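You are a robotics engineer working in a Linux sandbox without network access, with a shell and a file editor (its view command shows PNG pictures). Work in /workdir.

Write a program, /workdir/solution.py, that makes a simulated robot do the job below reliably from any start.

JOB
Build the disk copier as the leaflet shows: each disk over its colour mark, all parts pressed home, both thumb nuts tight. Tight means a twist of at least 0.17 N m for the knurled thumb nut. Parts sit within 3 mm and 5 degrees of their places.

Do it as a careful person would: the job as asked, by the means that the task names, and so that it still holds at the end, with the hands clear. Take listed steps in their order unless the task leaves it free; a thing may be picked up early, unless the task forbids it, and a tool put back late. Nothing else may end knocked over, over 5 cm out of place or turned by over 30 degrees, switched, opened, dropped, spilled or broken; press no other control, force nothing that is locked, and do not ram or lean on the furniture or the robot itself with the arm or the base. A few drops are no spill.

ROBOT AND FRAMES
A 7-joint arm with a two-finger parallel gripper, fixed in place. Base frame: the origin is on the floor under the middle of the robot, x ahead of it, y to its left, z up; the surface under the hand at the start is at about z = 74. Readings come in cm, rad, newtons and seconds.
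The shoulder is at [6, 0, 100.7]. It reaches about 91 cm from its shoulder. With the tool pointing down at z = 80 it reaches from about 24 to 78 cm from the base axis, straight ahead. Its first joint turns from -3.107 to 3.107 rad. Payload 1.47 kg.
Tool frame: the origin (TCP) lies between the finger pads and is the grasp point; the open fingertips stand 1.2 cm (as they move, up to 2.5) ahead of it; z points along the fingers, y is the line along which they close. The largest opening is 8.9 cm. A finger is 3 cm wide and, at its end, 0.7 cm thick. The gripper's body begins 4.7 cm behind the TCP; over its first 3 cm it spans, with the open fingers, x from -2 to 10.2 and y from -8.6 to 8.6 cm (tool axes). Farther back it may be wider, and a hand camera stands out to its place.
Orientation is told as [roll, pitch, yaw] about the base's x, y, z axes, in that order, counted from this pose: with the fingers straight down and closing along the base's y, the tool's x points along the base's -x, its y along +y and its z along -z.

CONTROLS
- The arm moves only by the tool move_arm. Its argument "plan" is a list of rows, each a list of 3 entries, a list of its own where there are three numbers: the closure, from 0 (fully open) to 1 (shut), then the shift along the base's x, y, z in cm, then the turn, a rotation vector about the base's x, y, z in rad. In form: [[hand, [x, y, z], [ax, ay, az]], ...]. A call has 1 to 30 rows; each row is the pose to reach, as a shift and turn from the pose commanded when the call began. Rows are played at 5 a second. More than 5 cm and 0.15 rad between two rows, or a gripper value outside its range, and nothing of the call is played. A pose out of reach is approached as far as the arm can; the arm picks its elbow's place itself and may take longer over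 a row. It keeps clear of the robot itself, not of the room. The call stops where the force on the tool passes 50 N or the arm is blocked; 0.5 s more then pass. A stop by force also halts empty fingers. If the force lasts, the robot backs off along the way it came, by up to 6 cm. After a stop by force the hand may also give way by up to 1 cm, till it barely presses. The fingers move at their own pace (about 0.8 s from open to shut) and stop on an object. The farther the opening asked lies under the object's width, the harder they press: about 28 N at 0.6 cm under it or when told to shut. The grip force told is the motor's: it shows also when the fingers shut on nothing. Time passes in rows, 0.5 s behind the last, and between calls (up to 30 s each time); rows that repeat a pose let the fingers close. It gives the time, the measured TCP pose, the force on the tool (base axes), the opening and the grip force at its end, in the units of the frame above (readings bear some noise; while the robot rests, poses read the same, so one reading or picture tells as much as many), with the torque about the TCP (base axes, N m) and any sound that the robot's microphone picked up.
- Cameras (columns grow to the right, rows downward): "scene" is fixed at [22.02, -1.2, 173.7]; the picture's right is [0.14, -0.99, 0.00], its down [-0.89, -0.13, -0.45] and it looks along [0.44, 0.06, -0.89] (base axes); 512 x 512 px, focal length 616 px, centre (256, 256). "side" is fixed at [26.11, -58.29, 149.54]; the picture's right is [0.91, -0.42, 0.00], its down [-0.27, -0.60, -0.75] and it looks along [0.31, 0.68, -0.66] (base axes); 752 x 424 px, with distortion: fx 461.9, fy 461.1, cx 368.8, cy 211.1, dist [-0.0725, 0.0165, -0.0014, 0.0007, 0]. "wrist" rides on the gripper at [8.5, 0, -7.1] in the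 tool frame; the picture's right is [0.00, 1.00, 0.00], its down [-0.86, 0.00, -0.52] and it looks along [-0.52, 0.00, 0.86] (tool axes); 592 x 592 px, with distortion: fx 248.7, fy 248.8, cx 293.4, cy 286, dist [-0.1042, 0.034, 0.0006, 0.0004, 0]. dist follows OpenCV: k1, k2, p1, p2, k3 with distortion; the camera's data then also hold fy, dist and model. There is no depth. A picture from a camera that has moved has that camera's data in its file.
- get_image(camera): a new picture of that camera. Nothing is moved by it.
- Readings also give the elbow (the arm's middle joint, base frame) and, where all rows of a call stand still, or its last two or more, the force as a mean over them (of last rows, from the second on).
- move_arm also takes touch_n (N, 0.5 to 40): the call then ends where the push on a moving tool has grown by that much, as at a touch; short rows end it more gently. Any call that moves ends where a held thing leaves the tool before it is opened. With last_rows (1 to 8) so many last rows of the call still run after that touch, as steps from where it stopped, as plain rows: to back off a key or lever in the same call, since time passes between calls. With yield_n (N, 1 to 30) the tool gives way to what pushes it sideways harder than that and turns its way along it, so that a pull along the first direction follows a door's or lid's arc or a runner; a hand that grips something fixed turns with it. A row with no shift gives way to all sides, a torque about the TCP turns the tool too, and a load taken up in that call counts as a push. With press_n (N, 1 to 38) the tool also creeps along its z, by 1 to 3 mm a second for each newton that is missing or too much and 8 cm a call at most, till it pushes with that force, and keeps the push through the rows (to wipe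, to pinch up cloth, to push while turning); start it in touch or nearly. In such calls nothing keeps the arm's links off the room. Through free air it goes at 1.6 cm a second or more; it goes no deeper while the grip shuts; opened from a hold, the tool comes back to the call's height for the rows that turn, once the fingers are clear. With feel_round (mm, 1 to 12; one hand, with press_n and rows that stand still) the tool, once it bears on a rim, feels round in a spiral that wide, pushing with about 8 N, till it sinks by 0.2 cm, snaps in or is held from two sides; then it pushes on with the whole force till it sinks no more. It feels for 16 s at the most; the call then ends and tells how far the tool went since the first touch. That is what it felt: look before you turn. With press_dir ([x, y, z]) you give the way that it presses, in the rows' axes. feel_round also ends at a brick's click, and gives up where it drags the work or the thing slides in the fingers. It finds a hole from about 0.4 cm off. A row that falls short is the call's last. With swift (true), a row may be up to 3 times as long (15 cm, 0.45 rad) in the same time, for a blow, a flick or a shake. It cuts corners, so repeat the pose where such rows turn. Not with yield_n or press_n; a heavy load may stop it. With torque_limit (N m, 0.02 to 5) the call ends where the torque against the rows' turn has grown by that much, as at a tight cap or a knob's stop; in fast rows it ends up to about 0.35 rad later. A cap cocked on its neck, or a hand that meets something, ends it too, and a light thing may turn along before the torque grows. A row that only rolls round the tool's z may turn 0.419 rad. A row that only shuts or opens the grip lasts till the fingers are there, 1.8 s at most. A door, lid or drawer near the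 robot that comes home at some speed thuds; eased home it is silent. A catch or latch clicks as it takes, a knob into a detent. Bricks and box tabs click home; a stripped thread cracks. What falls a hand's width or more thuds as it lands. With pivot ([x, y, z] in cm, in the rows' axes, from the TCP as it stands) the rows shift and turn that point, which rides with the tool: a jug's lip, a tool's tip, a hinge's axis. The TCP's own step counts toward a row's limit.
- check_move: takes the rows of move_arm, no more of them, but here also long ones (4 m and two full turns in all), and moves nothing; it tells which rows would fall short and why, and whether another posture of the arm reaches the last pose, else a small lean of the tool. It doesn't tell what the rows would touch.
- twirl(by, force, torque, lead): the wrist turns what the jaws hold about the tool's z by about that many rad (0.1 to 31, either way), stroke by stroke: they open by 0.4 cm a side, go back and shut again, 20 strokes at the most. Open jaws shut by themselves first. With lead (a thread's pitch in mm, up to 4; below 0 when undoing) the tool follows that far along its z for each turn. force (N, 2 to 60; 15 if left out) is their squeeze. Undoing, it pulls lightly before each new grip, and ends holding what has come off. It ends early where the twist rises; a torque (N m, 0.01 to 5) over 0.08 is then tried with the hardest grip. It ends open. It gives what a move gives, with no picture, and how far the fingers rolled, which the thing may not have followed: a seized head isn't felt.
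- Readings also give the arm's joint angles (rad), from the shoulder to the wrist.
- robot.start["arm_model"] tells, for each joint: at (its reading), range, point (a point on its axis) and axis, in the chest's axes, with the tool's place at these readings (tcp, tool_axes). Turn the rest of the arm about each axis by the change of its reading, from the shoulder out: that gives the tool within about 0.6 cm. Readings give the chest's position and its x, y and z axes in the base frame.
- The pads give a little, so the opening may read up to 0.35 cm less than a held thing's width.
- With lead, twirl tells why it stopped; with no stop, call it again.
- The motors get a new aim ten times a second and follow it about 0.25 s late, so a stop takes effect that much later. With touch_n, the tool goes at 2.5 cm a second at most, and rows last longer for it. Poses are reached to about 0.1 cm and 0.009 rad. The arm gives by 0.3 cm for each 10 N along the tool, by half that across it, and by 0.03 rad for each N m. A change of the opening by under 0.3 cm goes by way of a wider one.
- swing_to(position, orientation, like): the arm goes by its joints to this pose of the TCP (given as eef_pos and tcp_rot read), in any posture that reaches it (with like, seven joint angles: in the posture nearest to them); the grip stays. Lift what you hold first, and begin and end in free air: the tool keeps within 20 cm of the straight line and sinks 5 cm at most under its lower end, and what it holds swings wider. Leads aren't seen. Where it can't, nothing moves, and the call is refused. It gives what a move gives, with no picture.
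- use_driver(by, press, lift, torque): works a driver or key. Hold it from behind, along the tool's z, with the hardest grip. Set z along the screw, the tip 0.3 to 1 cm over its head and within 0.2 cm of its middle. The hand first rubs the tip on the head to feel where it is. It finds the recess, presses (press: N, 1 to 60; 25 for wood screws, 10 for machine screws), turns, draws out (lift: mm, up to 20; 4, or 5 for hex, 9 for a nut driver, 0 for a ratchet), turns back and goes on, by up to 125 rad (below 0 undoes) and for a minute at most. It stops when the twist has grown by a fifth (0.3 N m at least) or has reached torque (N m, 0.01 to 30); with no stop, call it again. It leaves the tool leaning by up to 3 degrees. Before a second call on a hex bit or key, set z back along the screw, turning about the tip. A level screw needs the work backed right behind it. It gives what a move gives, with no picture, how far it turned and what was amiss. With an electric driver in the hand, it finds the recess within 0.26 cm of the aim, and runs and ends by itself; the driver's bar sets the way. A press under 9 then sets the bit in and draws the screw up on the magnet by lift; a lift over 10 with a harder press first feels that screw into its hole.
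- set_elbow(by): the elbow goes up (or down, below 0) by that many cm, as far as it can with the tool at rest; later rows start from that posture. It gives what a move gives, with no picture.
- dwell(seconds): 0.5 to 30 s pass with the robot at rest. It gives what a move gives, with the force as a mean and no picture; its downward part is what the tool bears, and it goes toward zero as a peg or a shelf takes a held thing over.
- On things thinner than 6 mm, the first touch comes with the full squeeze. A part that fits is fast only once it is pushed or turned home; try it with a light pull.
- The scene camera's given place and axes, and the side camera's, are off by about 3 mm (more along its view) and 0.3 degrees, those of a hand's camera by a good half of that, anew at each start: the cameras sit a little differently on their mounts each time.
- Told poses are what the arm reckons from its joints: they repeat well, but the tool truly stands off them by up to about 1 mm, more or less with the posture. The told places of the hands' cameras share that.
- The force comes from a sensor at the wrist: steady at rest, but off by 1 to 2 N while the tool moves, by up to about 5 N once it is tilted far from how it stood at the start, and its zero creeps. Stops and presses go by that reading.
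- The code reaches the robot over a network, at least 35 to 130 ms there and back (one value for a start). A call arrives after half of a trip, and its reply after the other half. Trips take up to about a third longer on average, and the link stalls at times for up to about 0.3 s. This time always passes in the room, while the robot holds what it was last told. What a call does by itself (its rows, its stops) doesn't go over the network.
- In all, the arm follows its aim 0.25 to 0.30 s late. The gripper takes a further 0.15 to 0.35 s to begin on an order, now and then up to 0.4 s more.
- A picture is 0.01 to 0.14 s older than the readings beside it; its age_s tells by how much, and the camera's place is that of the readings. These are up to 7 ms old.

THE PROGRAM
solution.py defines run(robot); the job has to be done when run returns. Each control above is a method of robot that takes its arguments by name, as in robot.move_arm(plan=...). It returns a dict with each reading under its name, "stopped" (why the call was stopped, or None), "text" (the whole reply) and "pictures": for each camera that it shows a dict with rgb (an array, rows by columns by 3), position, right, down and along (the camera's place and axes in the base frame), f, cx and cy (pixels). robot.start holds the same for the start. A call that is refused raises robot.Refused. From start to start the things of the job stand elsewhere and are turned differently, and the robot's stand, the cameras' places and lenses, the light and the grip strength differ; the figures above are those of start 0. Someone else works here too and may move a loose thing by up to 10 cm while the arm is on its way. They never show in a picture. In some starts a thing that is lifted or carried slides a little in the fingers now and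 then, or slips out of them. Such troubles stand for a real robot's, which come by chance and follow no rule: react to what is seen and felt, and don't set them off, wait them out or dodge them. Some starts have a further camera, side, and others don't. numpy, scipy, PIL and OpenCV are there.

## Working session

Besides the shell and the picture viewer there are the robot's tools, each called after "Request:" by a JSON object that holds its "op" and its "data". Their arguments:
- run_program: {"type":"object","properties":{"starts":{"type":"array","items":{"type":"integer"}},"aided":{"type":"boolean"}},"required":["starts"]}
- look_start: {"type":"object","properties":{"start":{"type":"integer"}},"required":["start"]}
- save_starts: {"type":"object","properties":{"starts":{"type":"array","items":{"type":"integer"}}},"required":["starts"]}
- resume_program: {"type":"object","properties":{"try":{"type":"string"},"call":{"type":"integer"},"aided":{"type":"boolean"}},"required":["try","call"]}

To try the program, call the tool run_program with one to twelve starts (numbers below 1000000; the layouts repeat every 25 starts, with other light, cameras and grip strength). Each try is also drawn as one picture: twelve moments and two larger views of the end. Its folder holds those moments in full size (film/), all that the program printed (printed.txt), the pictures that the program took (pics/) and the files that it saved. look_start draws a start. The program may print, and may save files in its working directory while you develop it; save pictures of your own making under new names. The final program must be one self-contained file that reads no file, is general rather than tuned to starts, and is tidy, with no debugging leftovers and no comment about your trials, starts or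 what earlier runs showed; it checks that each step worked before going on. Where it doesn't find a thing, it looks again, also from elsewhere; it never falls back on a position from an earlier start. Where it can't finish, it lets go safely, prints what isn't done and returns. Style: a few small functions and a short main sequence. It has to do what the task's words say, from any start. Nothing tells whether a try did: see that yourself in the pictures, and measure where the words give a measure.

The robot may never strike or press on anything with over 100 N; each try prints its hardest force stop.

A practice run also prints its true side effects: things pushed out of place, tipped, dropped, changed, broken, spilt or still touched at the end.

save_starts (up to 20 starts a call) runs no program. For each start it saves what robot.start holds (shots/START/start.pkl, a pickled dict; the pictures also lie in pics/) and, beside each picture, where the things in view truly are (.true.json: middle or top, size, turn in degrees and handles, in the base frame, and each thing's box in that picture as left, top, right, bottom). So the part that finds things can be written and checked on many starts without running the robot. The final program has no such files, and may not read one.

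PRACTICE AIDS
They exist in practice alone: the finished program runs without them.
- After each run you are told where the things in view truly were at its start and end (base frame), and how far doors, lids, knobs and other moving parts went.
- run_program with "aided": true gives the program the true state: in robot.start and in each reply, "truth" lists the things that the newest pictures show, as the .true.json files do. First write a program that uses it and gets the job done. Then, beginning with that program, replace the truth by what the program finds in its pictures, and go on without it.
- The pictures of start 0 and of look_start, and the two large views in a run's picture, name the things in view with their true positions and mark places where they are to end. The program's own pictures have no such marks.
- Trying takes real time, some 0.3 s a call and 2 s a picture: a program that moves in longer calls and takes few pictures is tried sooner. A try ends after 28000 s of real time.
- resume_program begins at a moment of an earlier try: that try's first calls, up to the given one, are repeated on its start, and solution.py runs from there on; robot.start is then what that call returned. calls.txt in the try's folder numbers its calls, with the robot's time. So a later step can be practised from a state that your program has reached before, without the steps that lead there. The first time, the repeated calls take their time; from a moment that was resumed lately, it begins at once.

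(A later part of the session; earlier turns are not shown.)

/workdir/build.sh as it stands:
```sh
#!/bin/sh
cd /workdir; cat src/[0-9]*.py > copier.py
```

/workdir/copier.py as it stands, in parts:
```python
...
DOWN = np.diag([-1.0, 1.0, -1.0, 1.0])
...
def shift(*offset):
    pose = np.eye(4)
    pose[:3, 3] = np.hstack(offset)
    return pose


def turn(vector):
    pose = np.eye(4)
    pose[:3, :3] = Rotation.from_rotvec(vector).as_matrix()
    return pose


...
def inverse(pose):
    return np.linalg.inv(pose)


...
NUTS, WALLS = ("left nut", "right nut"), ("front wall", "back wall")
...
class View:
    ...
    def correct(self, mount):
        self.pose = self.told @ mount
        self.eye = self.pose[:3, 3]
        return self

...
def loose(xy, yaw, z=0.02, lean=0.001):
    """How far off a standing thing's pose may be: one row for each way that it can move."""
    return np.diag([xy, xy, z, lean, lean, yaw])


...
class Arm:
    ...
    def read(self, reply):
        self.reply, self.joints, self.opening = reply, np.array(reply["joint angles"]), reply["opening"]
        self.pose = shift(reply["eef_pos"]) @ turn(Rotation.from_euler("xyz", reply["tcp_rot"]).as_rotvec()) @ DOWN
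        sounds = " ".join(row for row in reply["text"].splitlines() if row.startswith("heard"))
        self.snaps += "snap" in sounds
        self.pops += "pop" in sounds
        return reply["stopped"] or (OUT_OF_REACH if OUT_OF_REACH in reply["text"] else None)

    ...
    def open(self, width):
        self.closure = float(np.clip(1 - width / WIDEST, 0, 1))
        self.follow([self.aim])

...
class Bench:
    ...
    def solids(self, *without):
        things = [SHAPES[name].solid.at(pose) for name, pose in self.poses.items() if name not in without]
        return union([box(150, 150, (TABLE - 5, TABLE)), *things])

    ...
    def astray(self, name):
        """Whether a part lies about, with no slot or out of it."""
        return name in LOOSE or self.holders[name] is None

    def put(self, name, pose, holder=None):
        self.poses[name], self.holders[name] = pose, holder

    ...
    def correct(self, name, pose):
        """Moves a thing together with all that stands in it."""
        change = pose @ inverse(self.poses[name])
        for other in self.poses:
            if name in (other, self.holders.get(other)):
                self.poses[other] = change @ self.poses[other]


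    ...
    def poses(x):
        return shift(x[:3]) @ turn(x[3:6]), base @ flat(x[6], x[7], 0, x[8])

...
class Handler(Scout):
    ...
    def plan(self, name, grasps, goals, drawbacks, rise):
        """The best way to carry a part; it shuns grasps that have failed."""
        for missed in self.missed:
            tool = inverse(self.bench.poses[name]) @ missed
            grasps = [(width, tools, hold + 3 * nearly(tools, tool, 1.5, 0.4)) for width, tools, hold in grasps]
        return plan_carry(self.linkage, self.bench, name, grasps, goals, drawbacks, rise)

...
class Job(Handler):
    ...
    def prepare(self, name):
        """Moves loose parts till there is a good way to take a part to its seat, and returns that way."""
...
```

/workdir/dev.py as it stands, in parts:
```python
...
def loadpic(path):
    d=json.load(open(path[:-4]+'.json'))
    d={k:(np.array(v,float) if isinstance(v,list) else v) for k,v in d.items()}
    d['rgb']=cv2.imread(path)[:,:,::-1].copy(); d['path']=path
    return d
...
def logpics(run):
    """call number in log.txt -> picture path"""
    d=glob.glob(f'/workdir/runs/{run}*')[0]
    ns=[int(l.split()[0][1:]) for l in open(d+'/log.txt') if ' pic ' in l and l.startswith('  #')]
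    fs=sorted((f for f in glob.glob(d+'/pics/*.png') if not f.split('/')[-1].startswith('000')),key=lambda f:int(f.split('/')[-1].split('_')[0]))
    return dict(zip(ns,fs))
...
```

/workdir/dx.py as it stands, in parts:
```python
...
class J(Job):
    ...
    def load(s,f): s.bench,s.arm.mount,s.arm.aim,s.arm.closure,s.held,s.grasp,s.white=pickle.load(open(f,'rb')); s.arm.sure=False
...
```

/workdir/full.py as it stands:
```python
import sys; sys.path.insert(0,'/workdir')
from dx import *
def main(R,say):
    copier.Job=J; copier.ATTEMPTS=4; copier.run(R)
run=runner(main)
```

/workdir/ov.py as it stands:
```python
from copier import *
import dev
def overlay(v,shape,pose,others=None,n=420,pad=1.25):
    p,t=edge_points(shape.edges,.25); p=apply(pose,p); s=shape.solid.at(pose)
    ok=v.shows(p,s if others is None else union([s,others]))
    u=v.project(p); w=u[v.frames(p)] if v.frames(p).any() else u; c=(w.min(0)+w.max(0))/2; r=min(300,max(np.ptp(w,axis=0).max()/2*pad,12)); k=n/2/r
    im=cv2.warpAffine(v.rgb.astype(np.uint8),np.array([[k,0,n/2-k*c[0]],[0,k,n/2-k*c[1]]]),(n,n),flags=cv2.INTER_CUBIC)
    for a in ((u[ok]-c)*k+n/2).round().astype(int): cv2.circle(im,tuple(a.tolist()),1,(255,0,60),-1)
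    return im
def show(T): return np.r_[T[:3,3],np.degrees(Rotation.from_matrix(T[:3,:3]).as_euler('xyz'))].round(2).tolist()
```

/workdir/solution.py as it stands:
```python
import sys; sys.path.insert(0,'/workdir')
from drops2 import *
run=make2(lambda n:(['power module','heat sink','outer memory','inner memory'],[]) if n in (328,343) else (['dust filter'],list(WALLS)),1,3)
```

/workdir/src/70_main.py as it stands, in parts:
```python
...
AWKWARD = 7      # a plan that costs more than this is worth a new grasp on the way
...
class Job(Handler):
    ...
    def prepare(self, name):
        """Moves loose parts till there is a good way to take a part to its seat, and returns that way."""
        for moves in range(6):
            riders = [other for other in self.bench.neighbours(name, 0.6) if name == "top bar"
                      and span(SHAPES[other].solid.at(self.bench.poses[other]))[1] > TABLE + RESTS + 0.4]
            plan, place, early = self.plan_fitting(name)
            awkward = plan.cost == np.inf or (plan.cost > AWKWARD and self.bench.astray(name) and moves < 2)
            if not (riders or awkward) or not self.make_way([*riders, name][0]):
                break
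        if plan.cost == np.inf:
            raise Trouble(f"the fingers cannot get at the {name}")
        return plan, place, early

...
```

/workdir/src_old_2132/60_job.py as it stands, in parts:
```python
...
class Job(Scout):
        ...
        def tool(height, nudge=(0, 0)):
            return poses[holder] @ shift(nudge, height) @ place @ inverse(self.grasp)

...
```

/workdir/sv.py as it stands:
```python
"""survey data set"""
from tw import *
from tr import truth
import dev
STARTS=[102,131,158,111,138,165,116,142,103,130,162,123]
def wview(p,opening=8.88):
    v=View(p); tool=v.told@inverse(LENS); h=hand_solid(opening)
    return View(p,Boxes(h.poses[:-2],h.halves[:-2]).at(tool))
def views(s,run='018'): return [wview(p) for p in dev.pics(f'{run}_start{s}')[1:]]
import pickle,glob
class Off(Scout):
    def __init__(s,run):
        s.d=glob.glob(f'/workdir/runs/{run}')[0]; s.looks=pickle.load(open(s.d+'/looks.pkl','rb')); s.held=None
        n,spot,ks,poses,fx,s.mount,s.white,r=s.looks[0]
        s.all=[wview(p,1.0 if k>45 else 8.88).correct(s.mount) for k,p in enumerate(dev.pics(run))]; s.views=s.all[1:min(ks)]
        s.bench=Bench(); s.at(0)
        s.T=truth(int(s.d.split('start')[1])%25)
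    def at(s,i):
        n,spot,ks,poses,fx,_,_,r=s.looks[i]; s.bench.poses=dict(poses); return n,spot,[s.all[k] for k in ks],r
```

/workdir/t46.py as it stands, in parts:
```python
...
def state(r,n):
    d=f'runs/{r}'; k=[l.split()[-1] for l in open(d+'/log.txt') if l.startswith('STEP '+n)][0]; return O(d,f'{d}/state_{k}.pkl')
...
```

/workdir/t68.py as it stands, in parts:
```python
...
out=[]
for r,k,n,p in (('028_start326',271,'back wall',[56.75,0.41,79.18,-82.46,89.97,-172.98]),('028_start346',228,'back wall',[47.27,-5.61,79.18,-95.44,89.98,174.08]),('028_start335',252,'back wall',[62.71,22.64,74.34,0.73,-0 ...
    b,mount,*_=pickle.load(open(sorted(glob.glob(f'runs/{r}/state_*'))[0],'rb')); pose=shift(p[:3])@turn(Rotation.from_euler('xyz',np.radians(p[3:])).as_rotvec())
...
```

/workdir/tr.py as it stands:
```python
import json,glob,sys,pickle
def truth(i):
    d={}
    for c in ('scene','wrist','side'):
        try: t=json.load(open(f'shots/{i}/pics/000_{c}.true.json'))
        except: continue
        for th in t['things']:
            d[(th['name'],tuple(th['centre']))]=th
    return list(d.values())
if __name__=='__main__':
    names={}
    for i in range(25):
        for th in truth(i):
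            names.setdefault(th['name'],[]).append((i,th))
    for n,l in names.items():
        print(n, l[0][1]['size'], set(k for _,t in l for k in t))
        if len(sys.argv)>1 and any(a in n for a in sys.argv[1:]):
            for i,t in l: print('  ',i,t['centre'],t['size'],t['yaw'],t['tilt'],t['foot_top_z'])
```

```bash
cd /workdir; cat dx.py; cat t46.py; cat t65.py; cat t69.py; nproc
```

```text
"""dev: logging Job"""
import sys; sys.path.insert(0,'/workdir')
from tw import *
import copier
from dv import Log
from ov import show
import pickle,traceback,time,os
from tr import truth
KEY={'power module':'black power module','heat sink':'gold heat sink','fan':'square case fan','boot stick':'purple boot stick','dust filter':'white dust filter','base':'disk copier base','top bar':'top bar'}
def key(n): return KEY.get(n) or ('copier memory module' if 'memory' in n else 'ribbed guide wall' if 'wall' in n else n+' caddy')
def start_no():
    try: return int(os.getcwd().split('start')[-1].split('_')[0])
    except Exception: return None
def layout():
    d=os.getcwd(); n=start_no(); os.chdir('/workdir')
    try: return truth(n%25)
    finally: os.chdir(d)
class J(Job):
    def __init__(s,R):
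        Job.__init__(s,R); s.R=R; s.say=R.say; s.looks=[]; s.npic=0; look=s.arm.look
        def look2():
            v=look(); s.npic+=1; v.k=s.npic; return v
        copier.print=lambda *a:(print(*a),s.say('PRINT',*a)); s.arm.look=look2; loc=copier.locate
        def locate2(shape,spot,sights,*a):
            t=time.process_time(); r=loc(shape,spot,sights,*a); n=[k for k in SHAPES if SHAPES[k] is shape][0]
            s.say('locate',n,spot.round(1),len(sights),round(r[0],2),show(r[1]),*s.true(n,r[1]),'cpu',round(time.process_time()-t,1))
            s.looks.append((n,spot,[v.k for v,_ in sights],dict(s.bench.poses),[],s.arm.mount,s.white,r)); pickle.dump(s.looks,open('looks.pkl','wb')); return r
        copier.locate=locate2
    def true(s,n,pose):
        c=apply(pose,middle_of(SHAPES[n])); l=[t for t in s.R.truth or [] if t['name']==key(n)]
        if not l: return ()
        t=min(l,key=lambda t:np.linalg.norm(t['centre']-c)); return 'T',(t['centre']-c).round(2).tolist(),'yaw',round(float(np.degrees(wrap(2*(np.radians(t['yaw'])-heading(pose[:3,0])))/2)),1),'tilt',t['tilt']
    def refit(s,n,v,d,*a,**k):
        m=Job.refit(s,n,v,d,*a,**k); s.say('refit',n,show(inverse(s.bench.poses[n])@m.pose),round(m.share,2),m.count,*s.true(n,m.pose)); return m
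    def colour_order(s,*a):
        r=Job.colour_order(s,*a); s.say('order',r[0],round(r[1],2)); return r
    def check_grasp(s,v):
        g=s.grasp; m=Job.check_grasp(s,v); s.say('inhand',show(inverse(g)@s.grasp) if g is not s.grasp else 'same',[round(x.share,2) for x in m or ()],'TAKEN' if g is not s.grasp else '',*s.true(s.held,s.arm.pose@s.grasp))
    def lower(s,g,*a,**k):
        Job.lower(s,g,*a,**k); s.say('lowered',show(inverse(s.bench.poses[g.holder]@g.place)@s.arm.pose@s.grasp))
    def plan(s,n,*a):
        t=time.process_time(); p=Job.plan(s,n,*a); s.say('PLAN',n,round(p.cost,2),p.width,None if p.tool is None else show(p.tool@DOWN),p.goal,'cpu',round(time.process_time()-t,1)); return p
    def install(s,n):
        s.say('STEP',n,'call',s.R.n); s.dump(f'state_{s.R.n}.pkl'); Job.install(s,n)
    def look_again(s,n):
        s.say('AGAIN',n,'call',s.R.n); s.dump(f'state_{s.R.n}.pkl'); Job.look_again(s,n)
    def set_aside(s,n): s.say('ASIDE',n); return Job.set_aside(s,n)
    def stands_proud(s,n): s.say('PROUD?'); return Job.stands_proud(s,n)
    def survey(s,r):
        try: Job.survey(s,r)
        finally:
            for n,p in s.bench.poses.items():
                if n not in s.bench.slots or n=='top bar': s.say('AT',n,show(p),*s.true(n,p))
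    def slide(s,r): s.say('slide',round(r,2)); Job.slide(s,r)
    def press(s,n):
        r=Job.press(s,n); s.say('pressed',r); return r
    def fresh(s,run):
        import glob; f=min(glob.glob(f'/workdir/runs/{run}/state_*.pkl'),key=lambda f:int(f.split('_')[-1][:-4])); aim=s.arm.aim; s.load(f); s.arm.aim=aim; s.arm.closure=0.0
        s.travel(raised(s.linkage,aim,TABLE+HIGH))
    def dump(s,f='state.pkl'): pickle.dump((s.bench,s.arm.mount,s.arm.aim,s.arm.closure,s.held,s.grasp,s.white),open(f,'wb'))
    def load(s,f): s.bench,s.arm.mount,s.arm.aim,s.arm.closure,s.held,s.grasp,s.white=pickle.load(open(f,'rb')); s.arm.sure=False
def runner(main):
    def run(robot):
        R=Log(robot)
        try: main(R,R.say)
        except Exception: R.say(traceback.format_exc())
        import resource; R.say('cpu',round(time.process_time()),'MB',resource.getrusage(0).ru_maxrss//1024)
    return run
"""offline: can fallen parts be taken to seat or home?"""
from dx import *
import pickle,sys,time,warnings; warnings.simplefilter('ignore')
class O(Job):
    def __init__(s,d,f):
        s.bench=pickle.load(open(f,'rb'))[0]; s.linkage=Linkage(pickle.load(open(f'shots/{int(d[-3:])%25}/start.pkl','rb'))); s.shoulder=s.linkage.points[0]; s.missed=[]
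        s.arm=type('A',(),{'look':lambda s:None})()
    def pick(s,n,p): s.n=n; print('      ',n,round(p.cost,1),show(p.tool@DOWN),end=' -> ')
    def set_down(s,pose,h=None): s.bench.put(s.n,pose,h); print(show(pose),h)
    def sight(s,*a): pass
def state(r,n):
    d=f'runs/{r}'; k=[l.split()[-1] for l in open(d+'/log.txt') if l.startswith('STEP '+n)][0]; return O(d,f'{d}/state_{k}.pkl')
def drop(o,n,rng,atts):
    b=o.bench; home=b.poses[n][:3,3]; obs=b.solids(n)
    for _ in range(3000):
        xy=home[:2]+rng.normal(size=2)*9; A=turn(rng.uniform(-PI,PI)*Z)@ATTITUDES[rng.choice(atts)]
        z=TABLE+30-ray_hits(np.r_[xy,TABLE+30][None],-Z,obs)[0]
        if z>TABLE+2: continue
        p=resting(SHAPES[n],np.r_[xy,z],A); s=SHAPES[n].solid.at(shift(0.05*Z)@p)
        if gap(s.poses[None],s.halves,obs)[0]>0: return p
if __name__=='__main__':
  rng=np.random.default_rng(1)
  for n,atts in (('yellow disk',[3,4]),('inner memory',[3,4]),('dust filter',[3,4]),('boot stick',[3,4]),('front wall',[1,2]),('fan',[3,4])):
    for r in sys.argv[1:]:
      for t in range(3):
        o=state(r,n); p=drop(o,n,rng,atts); o.bench.put(n,p); t0=time.time()
        a=o.plan_fitting(n)[0]
        h=np.inf
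        if n in o.bench.slots:
            hp=o.bench.home(n)[0]; goals=np.array([hp@k for k in SHAPES[n].alike]); h=o.plan(n,grasps_of(n),goals,np.zeros(len(goals)),3).cost
        print(n,r,show(p),'seat',round(a.cost,1),'home',round(h,1),round(time.time()-t0),flush=True)
from fd import *
import sys,time,t46,glob
r=sys.argv[1]
c=cases([r],'wall')[0]; f=Fall(c); n=c['name']; f.lost=f.bench.home(n)[0]; V=f.views(0,14)
t0=time.time(); spot=f.guess(n,V,[cylinder(24,(TABLE-5,TABLE+HIGH))]); print('spot',spot,round(time.time()-t0))
close=V[6:10]
res=f.identify([n],spot,close); print(res and show(res[1]),round(time.time()-t0))
pose=res[1]; m=fit(SHAPES[n],pose,close,f.bench.solids(),loose(.1,.02)); print(m.share,m.count,contrast(SHAPES[n],pose[None],f.sights('grey',close)))
o=t46.O(f'runs/{r}',f"runs/{r}/state_{c['call']}.pkl"); o.bench.put(n,pose); o.tell_ends=lambda n:None
t0=time.time(); p,place,early=o.prepare(n); print('final',round(p.cost,1),p.width,show(p.tool@DOWN),round(time.time()-t0))
from fd import *
import glob
out=[]
for r,ks,n,p in (('028_start335',(341,343,346),'front wall',[54.4,-24.2,75.97,-90.0,0.01,134.73]),('028_start335',(223,225,227),'back wall',[52.32,-9.79,79.17,-60.67,-89.99,-74.58])):
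    b,mount,*_=pickle.load(open(sorted(glob.glob(f'runs/{r}/state_*'))[0],'rb')); pose=shift(p[:3])@turn(Rotation.from_euler('xyz',np.radians(p[3:])).as_rotvec())
    V=[wview(dev.loadpic(dev.logpics(r)[k]),8.8).correct(mount) for k in ks]; sh=SHAPES[n]
    for a in (PI,0):
        m=fit(sh,pose@twist(middle_of(sh),np.r_[0,0,0,a*Y]),V,b.solids(*WALLS),loose(0.2,0.02)); print(m.share,m.count)
    out+=[overlay(v,sh,m.pose,n=500) for v in V]
dev.save('a',dev.grid(out,3))
2
```

```bash
cd /workdir && (time timeout 500 python t65.py 027_start524) 2>&1 | tail -15
```

```text
spot [52.798 22.638 76.056] 9
[48.42, 22.67, 76.4, 90.0, -0.0, 90.24] 32
0.7958165305334961 417 [0.838]
       front wall 9.5 [-0.42, 1.54, 4.4, 90.0, 0.0, 142.5] -> [49.82, 5.18, 79.2, -45.0, -90.0, 0.0] None
       front wall 8.4 [0.56, -0.2, 8.38, -0.0, -30.0, 180.0] -> [57.32, 22.6, 74.39, 0.05, 0.06, -89.93] rack
final 2.6 0.8 [-0.0, -0.2, 6.11, 0.0, 0.0, 0.0] 3

real	0m37.538s
user	0m39.657s
sys	0m1.876s
```

```bash
cd /workdir && cat > t70.py <<'E'
from dx import *
import t46,glob,time,warnings; warnings.simplefilter('ignore')
for r,n,p in (('028_start335','front wall',[54.4,-24.2,75.97,-90,0,134.7]),('028_start326','front wall',[53.46,17.2,76.01,-90,0,-89.5])):
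    o=t46.state(r,n); pose=shift(p[:3])@turn(Rotation.from_euler('xyz',np.radians(p[3:])).as_rotvec())
    o.bench.put(n,pose); o.tell_ends=lambda n:None; o.undone=[]
    t0=time.time()
    try:
        pl,place,early=o.prepare(n); print('final',round(pl.cost,1),pl.width,show(pl.tool@DOWN),round(time.time()-t0))
    except Trouble as t: print(t)
E
timeout 500 python t70.py
```

```text
       front wall 11.1 [0.67, -1.78, 4.4, 90.0, 0.0, -30.0] -> [55.61, -27.58, 80.99, -180.0, 90.0, 0.0] None
       front wall 7.9 [-1.68, -0.2, 8.97, 0.0, -52.5, 0.0] -> [57.36, 22.65, 74.4, 0.05, 0.03, -89.99] rack
final 2.6 0.8 [-0.0, -0.2, 6.11, 0.0, 0.0, 0.0] 3
the fingers cannot get at the front wall
```

```bash
cd /workdir && cat fd.py | head -40; grep -n "STEP\|PRINT\|refit.*memory" runs/028_start343/log.txt | sed -n 1,60p; ls runs/028_start343/state*
```

```text
"""data set: fallen parts"""
from sv import *
from ov import show,overlay
import re,warnings; warnings.simplefilter('ignore')
def cases(runs,want=''):
    out=[]
    for r in runs:
        lines=open(f'runs/{r}/log.txt').read().split('\n'); op=8.88; cur=None
        for l in lines:
            m=re.search(r' o ([0-9.]+) ',l)
            if m and l.startswith('  #'): op=float(m.group(1))
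            if l.startswith('AGAIN'):
                cur=dict(run=r,name=l[6:].split(' call')[0],call=int(l.split()[-1]),pics=[],T=None,stage=0); out.append(cur)
            elif cur is not None:
                if ' pic ' in l and l.startswith('  #'): cur['pics'].append((int(l.split()[0][1:]),op))
                if l.startswith(('locate','FOUND')) and cur['name'] in l and ' T [' in l:
                    p=eval(re.findall(r'\[[^\]]*,[^\]]*\]',l)[0]); d=eval(re.search(r' T (\[[^\]]*\])',l).group(1))
                    pose=shift(p[:3])@turn(Rotation.from_euler('xyz',np.radians(p[3:])).as_rotvec())
                    cur['T']=(apply(pose,middle_of(SHAPES[cur['name']]))+d,int(re.search(r'tilt (\d+)',l).group(1)))
                if l.startswith(('FOUND','PRINT','RESULT')): cur=None
    return [c for c in out if want in c['name']]
class Fall(Scout):
    def __init__(s,c):
        s.c=c; s.held=None; s.bench,s.mount,aim,_,_,_,s.white=pickle.load(open(f"runs/{c['run']}/state_{c['call']}.pkl",'rb'))
        s.L=dev.logpics(c['run']); s.bench.forget(c['name'])
    def views(s,a,b): return [wview(dev.loadpic(s.L[n]),o).correct(s.mount) for n,o in s.c['pics'][a:b]]
DISKRUNS=[f'024_start{s}' for s in (327,333,335,346)]; THIN=[f'024_start{s}' for s in (326,328,343,348)]
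5:STEP power module call 4
37:STEP heat sink call 25
66:STEP outer memory call 43
73:refit outer memory [-0.01, 0.01, 0.0, 0.0, -0.05, -0.0] 0.68 212 T [-0.0, -0.01, -0.0] yaw -0.0 tilt 1
77:refit outer memory [-0.03, 0.01, 0.0, -0.02, -0.05, -0.01] 0.63 414 T [-0.03, -0.06, -0.0] yaw 0.0 tilt 1
81:PRINT Trouble with the outer memory: it slipped out of the fingers.
142:refit outer memory [0.04, -0.01, -0.0, 0.0, -0.03, -0.0] 0.67 239 T [0.03, -0.02, -0.18] yaw -0.1 tilt 1
146:refit outer memory [-0.01, -0.02, -0.0, 0.01, -0.12, -0.02] 0.66 466 T [0.03, -0.04, -0.18] yaw -0.1 tilt 1
165:STEP inner memory call 116
172:refit inner memory [-0.03, 0.01, -0.0, -0.01, -0.02, 0.01] 0.72 228 T [-0.03, -0.06, -0.0] yaw 0.0 tilt 1
176:refit inner memory [0.0, 0.01, -0.0, -0.0, -0.06, -0.01] 0.68 444 T [-0.03, -0.07, -0.0] yaw -0.0 tilt 1
217:refit outer memory [-0.4, -0.22, 0.05, -3.12, 7.24, 0.14] 0.75 847 T [0.19, 0.12, -0.04] yaw -0.4 tilt 0
218:refit inner memory [0.32, -0.05, 0.02, -0.05, -4.05, -0.18] 0.59 914 T [-0.86, 0.07, -0.12] yaw -0.1 tilt 26
219:STEP inner memory call 153
227:PRINT Trouble with the inner memory: the inner memory does not go home.
289:PRINT Trouble with the inner memory: the inner memory does not go home.
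352:PRINT Trouble with the inner memory: the inner memory does not go home.
runs/028_start343/state_116.pkl
runs/028_start343/state_153.pkl
runs/028_start343/state_163.pkl
runs/028_start343/state_215.pkl
runs/028_start343/state_25.pkl
runs/028_start343/state_4.pkl
runs/028_start343/state_43.pkl
runs/028_start343/state_56.pkl
```

```bash
cd /workdir && cat > t71.py <<'E'
from fd import *
import time
r='028_start343'
b,mount,*_=pickle.load(open(f'runs/{r}/state_153.pkl','rb'))
V=[wview(dev.loadpic(dev.logpics(r)[k]),1).correct(mount) for k in (145,148,150,153)]
for n in ('outer memory','inner memory','power module','heat sink'):
    seat=b.poses[n]; t0=time.process_time()
    for lean in (-0.45,-0.3,-0.15,0,0.15,0.3,0.45):
        m=fit(SHAPES[n],seat@turn(lean*Y),V,b.solids(n),loose(0.15,0.02,0.1,0.08))
        print(n,lean,show(inverse(seat)@m.pose),round(m.share,2),m.count)
    print(time.process_time()-t0)
E
python t71.py
```

```text
outer memory -0.45 [-0.05, 0.05, -0.01, -0.62, -30.72, 0.26] 0.67 621
outer memory -0.3 [0.19, 0.06, -0.05, 2.07, -5.38, -0.12] 0.63 814
outer memory -0.15 [0.16, 0.01, -0.09, 0.45, -4.13, -0.02] 0.64 739
outer memory 0 [-0.4, -0.16, 0.1, -1.88, 7.53, 0.06] 0.75 846
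outer memory 0.15 [-0.42, -0.17, 0.09, -2.18, 7.82, 0.04] 0.75 838
outer memory 0.3 [-0.2, -0.02, -0.07, -0.16, 7.68, -0.12] 0.69 772
outer memory 0.45 [0.05, 0.08, -0.09, -6.5, 21.51, -1.7] 0.53 760
4.520186155999999
inner memory -0.45 [0.23, 0.02, 0.27, 0.43, -30.11, -0.37] 0.66 813
inner memory -0.3 [0.21, 0.03, 0.27, 0.47, -29.46, -0.41] 0.67 803
inner memory -0.15 [0.29, -0.21, 0.0, 0.13, -3.51, -0.07] 0.59 892
inner memory 0 [0.3, -0.12, 0.01, -0.02, -3.56, -0.08] 0.58 889
inner memory 0.15 [-0.07, -0.07, -0.01, -0.71, 14.97, -0.21] 0.59 778
inner memory 0.3 [-0.13, -0.12, -0.07, -1.85, 16.27, -0.52] 0.58 719
inner memory 0.45 [-0.22, -0.11, -0.15, -0.04, 19.2, -0.17] 0.57 708
4.5333146399999995
power module -0.45 [-0.15, 0.28, -0.07, -3.13, -19.11, 1.54] 0.47 369
power module -0.3 [-0.18, 0.29, -0.05, -2.84, -16.92, 1.32] 0.49 371
power module -0.15 [0.09, 0.0, 0.04, 0.09, -2.56, -0.2] 0.68 335
power module 0 [-0.12, 0.01, 0.05, 0.5, 4.14, -0.03] 0.7 348
power module 0.15 [-0.18, 0.01, 0.06, 0.54, 6.76, 0.03] 0.72 347
power module 0.3 [-0.23, 0.01, 0.06, 0.62, 8.73, 0.08] 0.72 350
power module 0.45 [-0.03, 0.04, 0.02, 1.19, 26.17, 0.66] 0.45 351
2.1845520490000006
heat sink -0.45 [-0.27, -0.02, -0.02, -1.02, -20.26, 0.35] 0.63 1147
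heat sink -0.3 [0.15, -0.13, -0.06, -3.25, -11.99, 1.33] 0.68 1203
heat sink -0.15 [0.02, 0.01, 0.03, 0.14, -1.28, 0.05] 0.82 1275
heat sink 0 [0.01, 0.02, 0.02, 0.31, -0.64, -0.04] 0.82 1244
heat sink 0.15 [-0.01, 0.02, 0.02, 0.4, -0.01, -0.1] 0.82 1206
heat sink 0.3 [-0.28, -0.37, 0.09, -10.93, 19.77, -3.55] 0.71 1332
heat sink 0.45 [-0.0, -0.18, 0.02, -4.54, 27.22, -2.44] 0.61 1323
4.828995105000001
```

```bash
cd /workdir && ls runs/027_start500 | head -40; head -c 1500 runs/027_start500/calls.txt; ls runs/027_start500/pics | head; cat dv.py; df -h . | tail -1
```

```text
calls.txt
film
film.png
log.txt
looks.pkl
pics
printed.txt
solution.py
state_130.pkl
state_148.pkl
state_201.pkl
state_219.pkl
state_237.pkl
state_257.pkl
state_277.pkl
state_301.pkl
state_321.pkl
state_343.pkl
state_363.pkl
state_391.pkl
state_411.pkl
state_430.pkl
state_450.pkl
state_469.pkl
state_488.pkl
state_534.pkl
1 1.2 s move_arm
2 2.9 s move_arm
3 4.0 s swing_to
4 5.2 s swing_to
5 6.2 s swing_to
6 13.0 s move_arm
7 16.5 s move_arm
8 17.6 s swing_to
9 17.6 s get_image
10 19.9 s move_arm
11 19.9 s get_image
12 22.2 s move_arm
13 23.2 s swing_to
14 23.3 s get_image
15 25.5 s move_arm
16 26.5 s swing_to
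17 26.6 s get_image
18 28.8 s move_arm
19 28.9 s get_image
20 31.1 s move_arm
21 32.2 s swing_to
22 32.3 s get_image
23 34.6 s move_arm
24 35.5 s swing_to
25 35.6 s get_image
26 53.3 s move_arm
27 54.5 s swing_to
28 55.6 s swing_to
29 55.6 s get_image
30 58.9 s move_arm
31 59.0 s get_image
32 62.5 s move_arm
33 63.6 s swing_to
34 63.7 s get_image
35 66.9 s move_arm
36 68.0 s swing_to
37 68.0 s get_image
38 71.3 s move_arm
39 72.3 s swing_to
40 72.3 s get_image
41 80.1 s move_arm
42 82.3 s move_arm
43 82.4 s get_image
44 89.0 s move_arm
45 91.5 s move_arm
46 92.6 s swing_to
47 92.6 s get_image
48 99.3 s move_arm
49 102.1 s move_arm
50 103.2 s swing_to
51 104.4 s swing_to
52 105.5 s swing_to
53 105.5 s get_image
54 112.2 s move_arm
55 114.5 s move_arm
56 115.7 s swing_to
57 116.8 s swing_to
58 116.8 s get_image
59 123.5 s move_arm
60 126.3 s move_arm
61 127.5 s swing_to
62 128.6 s swing_to
63 129.8 s swing_to
64 129.8 s get_image
65 136.5 s move_arm
66 139.3 s move_arm
67 140.5 s swing_to
68 140.6 s get_image
69 159.4 s move_arm
70 161.2 s move_arm
71 162.3 s swing_to
72 163.4 s swing_to
73 164.5 s swing_to
74 165.6 s swing_to
75 165.7 s get_image
76 169.5 s move_arm
77 170.7 s swing_to
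78 000_scene.json
000_scene.png
000_side.json
000_side.png
000_wrist.json
000_wrist.png
011_wrist.json
011_wrist.png
014_wrist.json
014_wrist.png
"""dev: logging robot proxy"""
import sys,time,numpy as np
STD=('time_s','eef_pos','tcp_rot','contact_force','ft_torque','opening','grasp_force','joint angles','elbow','chest position','chest axes','mean force')
class Log:
    def __init__(s,robot):
        s.r=robot; s.start=robot.start; s.Refused=robot.Refused; s.n=0; s.f=open('log.txt','w'); s.truth=robot.start.get('truth')
    def hook(s,t): pass
    def say(s,*a): print(*a,file=s.f,flush=True)
    def __getattr__(s,name):
        def call(**kw):
            r=getattr(s.r,name)(**kw); s.n+=1
            if r.get('truth'): s.truth=r['truth']; s.hook(s.truth)
            if name=='get_image': s.say(f'  #{s.n} pic',kw['camera']); return r
            extra=[l for l in r['text'].split('\n') if l.strip() and l.split(':')[0] not in STD and not l.startswith('joints allow')]
            k={a:b for a,b in kw.items() if a not in('plan','position','orientation','like')}
            if 'plan' in kw: k['n']=len(kw['plan']); k['d']=np.round(kw['plan'][-1][1],2).tolist()
            s.say(f'  #{s.n}',name,k,'t',r.get('time_s'),r.get('eef_pos'),'F',r.get('contact_force'),'M',r.get('ft_torque'),'o',r.get('opening'),r.get('grasp_force'),*(['J',r.get('joint angles')] if name!='move_arm' or k.get('n',0)>12 and 'touch_n' not in k else []),*[e[:260].replace('the force on the tool changed by as much as was asked; the commanded pose now lies on','touch')[:(28 if 'changed by as much' in e and 'touch_n' in kw else 400)] for e in extra])
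            return r
        return call
/dev/vda        252G  7.3G   74G   9% /
```

```bash
cd /workdir && python - <<'E'
p='src/70_main.py'; s=open(p).read()
a="""            awkward = plan.cost == np.inf or (plan.cost > AWKWARD and self.bench.astray(name) and moves < 2)
"""
b="""            movable = self.bench.astray(name) and name not in WALLS and moves < 2
            awkward = plan.cost == np.inf or (plan.cost > AWKWARD and movable)
"""
assert a in s; open(p,'w').write(s.replace(a,b))
E
./build.sh && cp full.py solution.py && cp -r src src_old_0910
```

```text
(no output)
```

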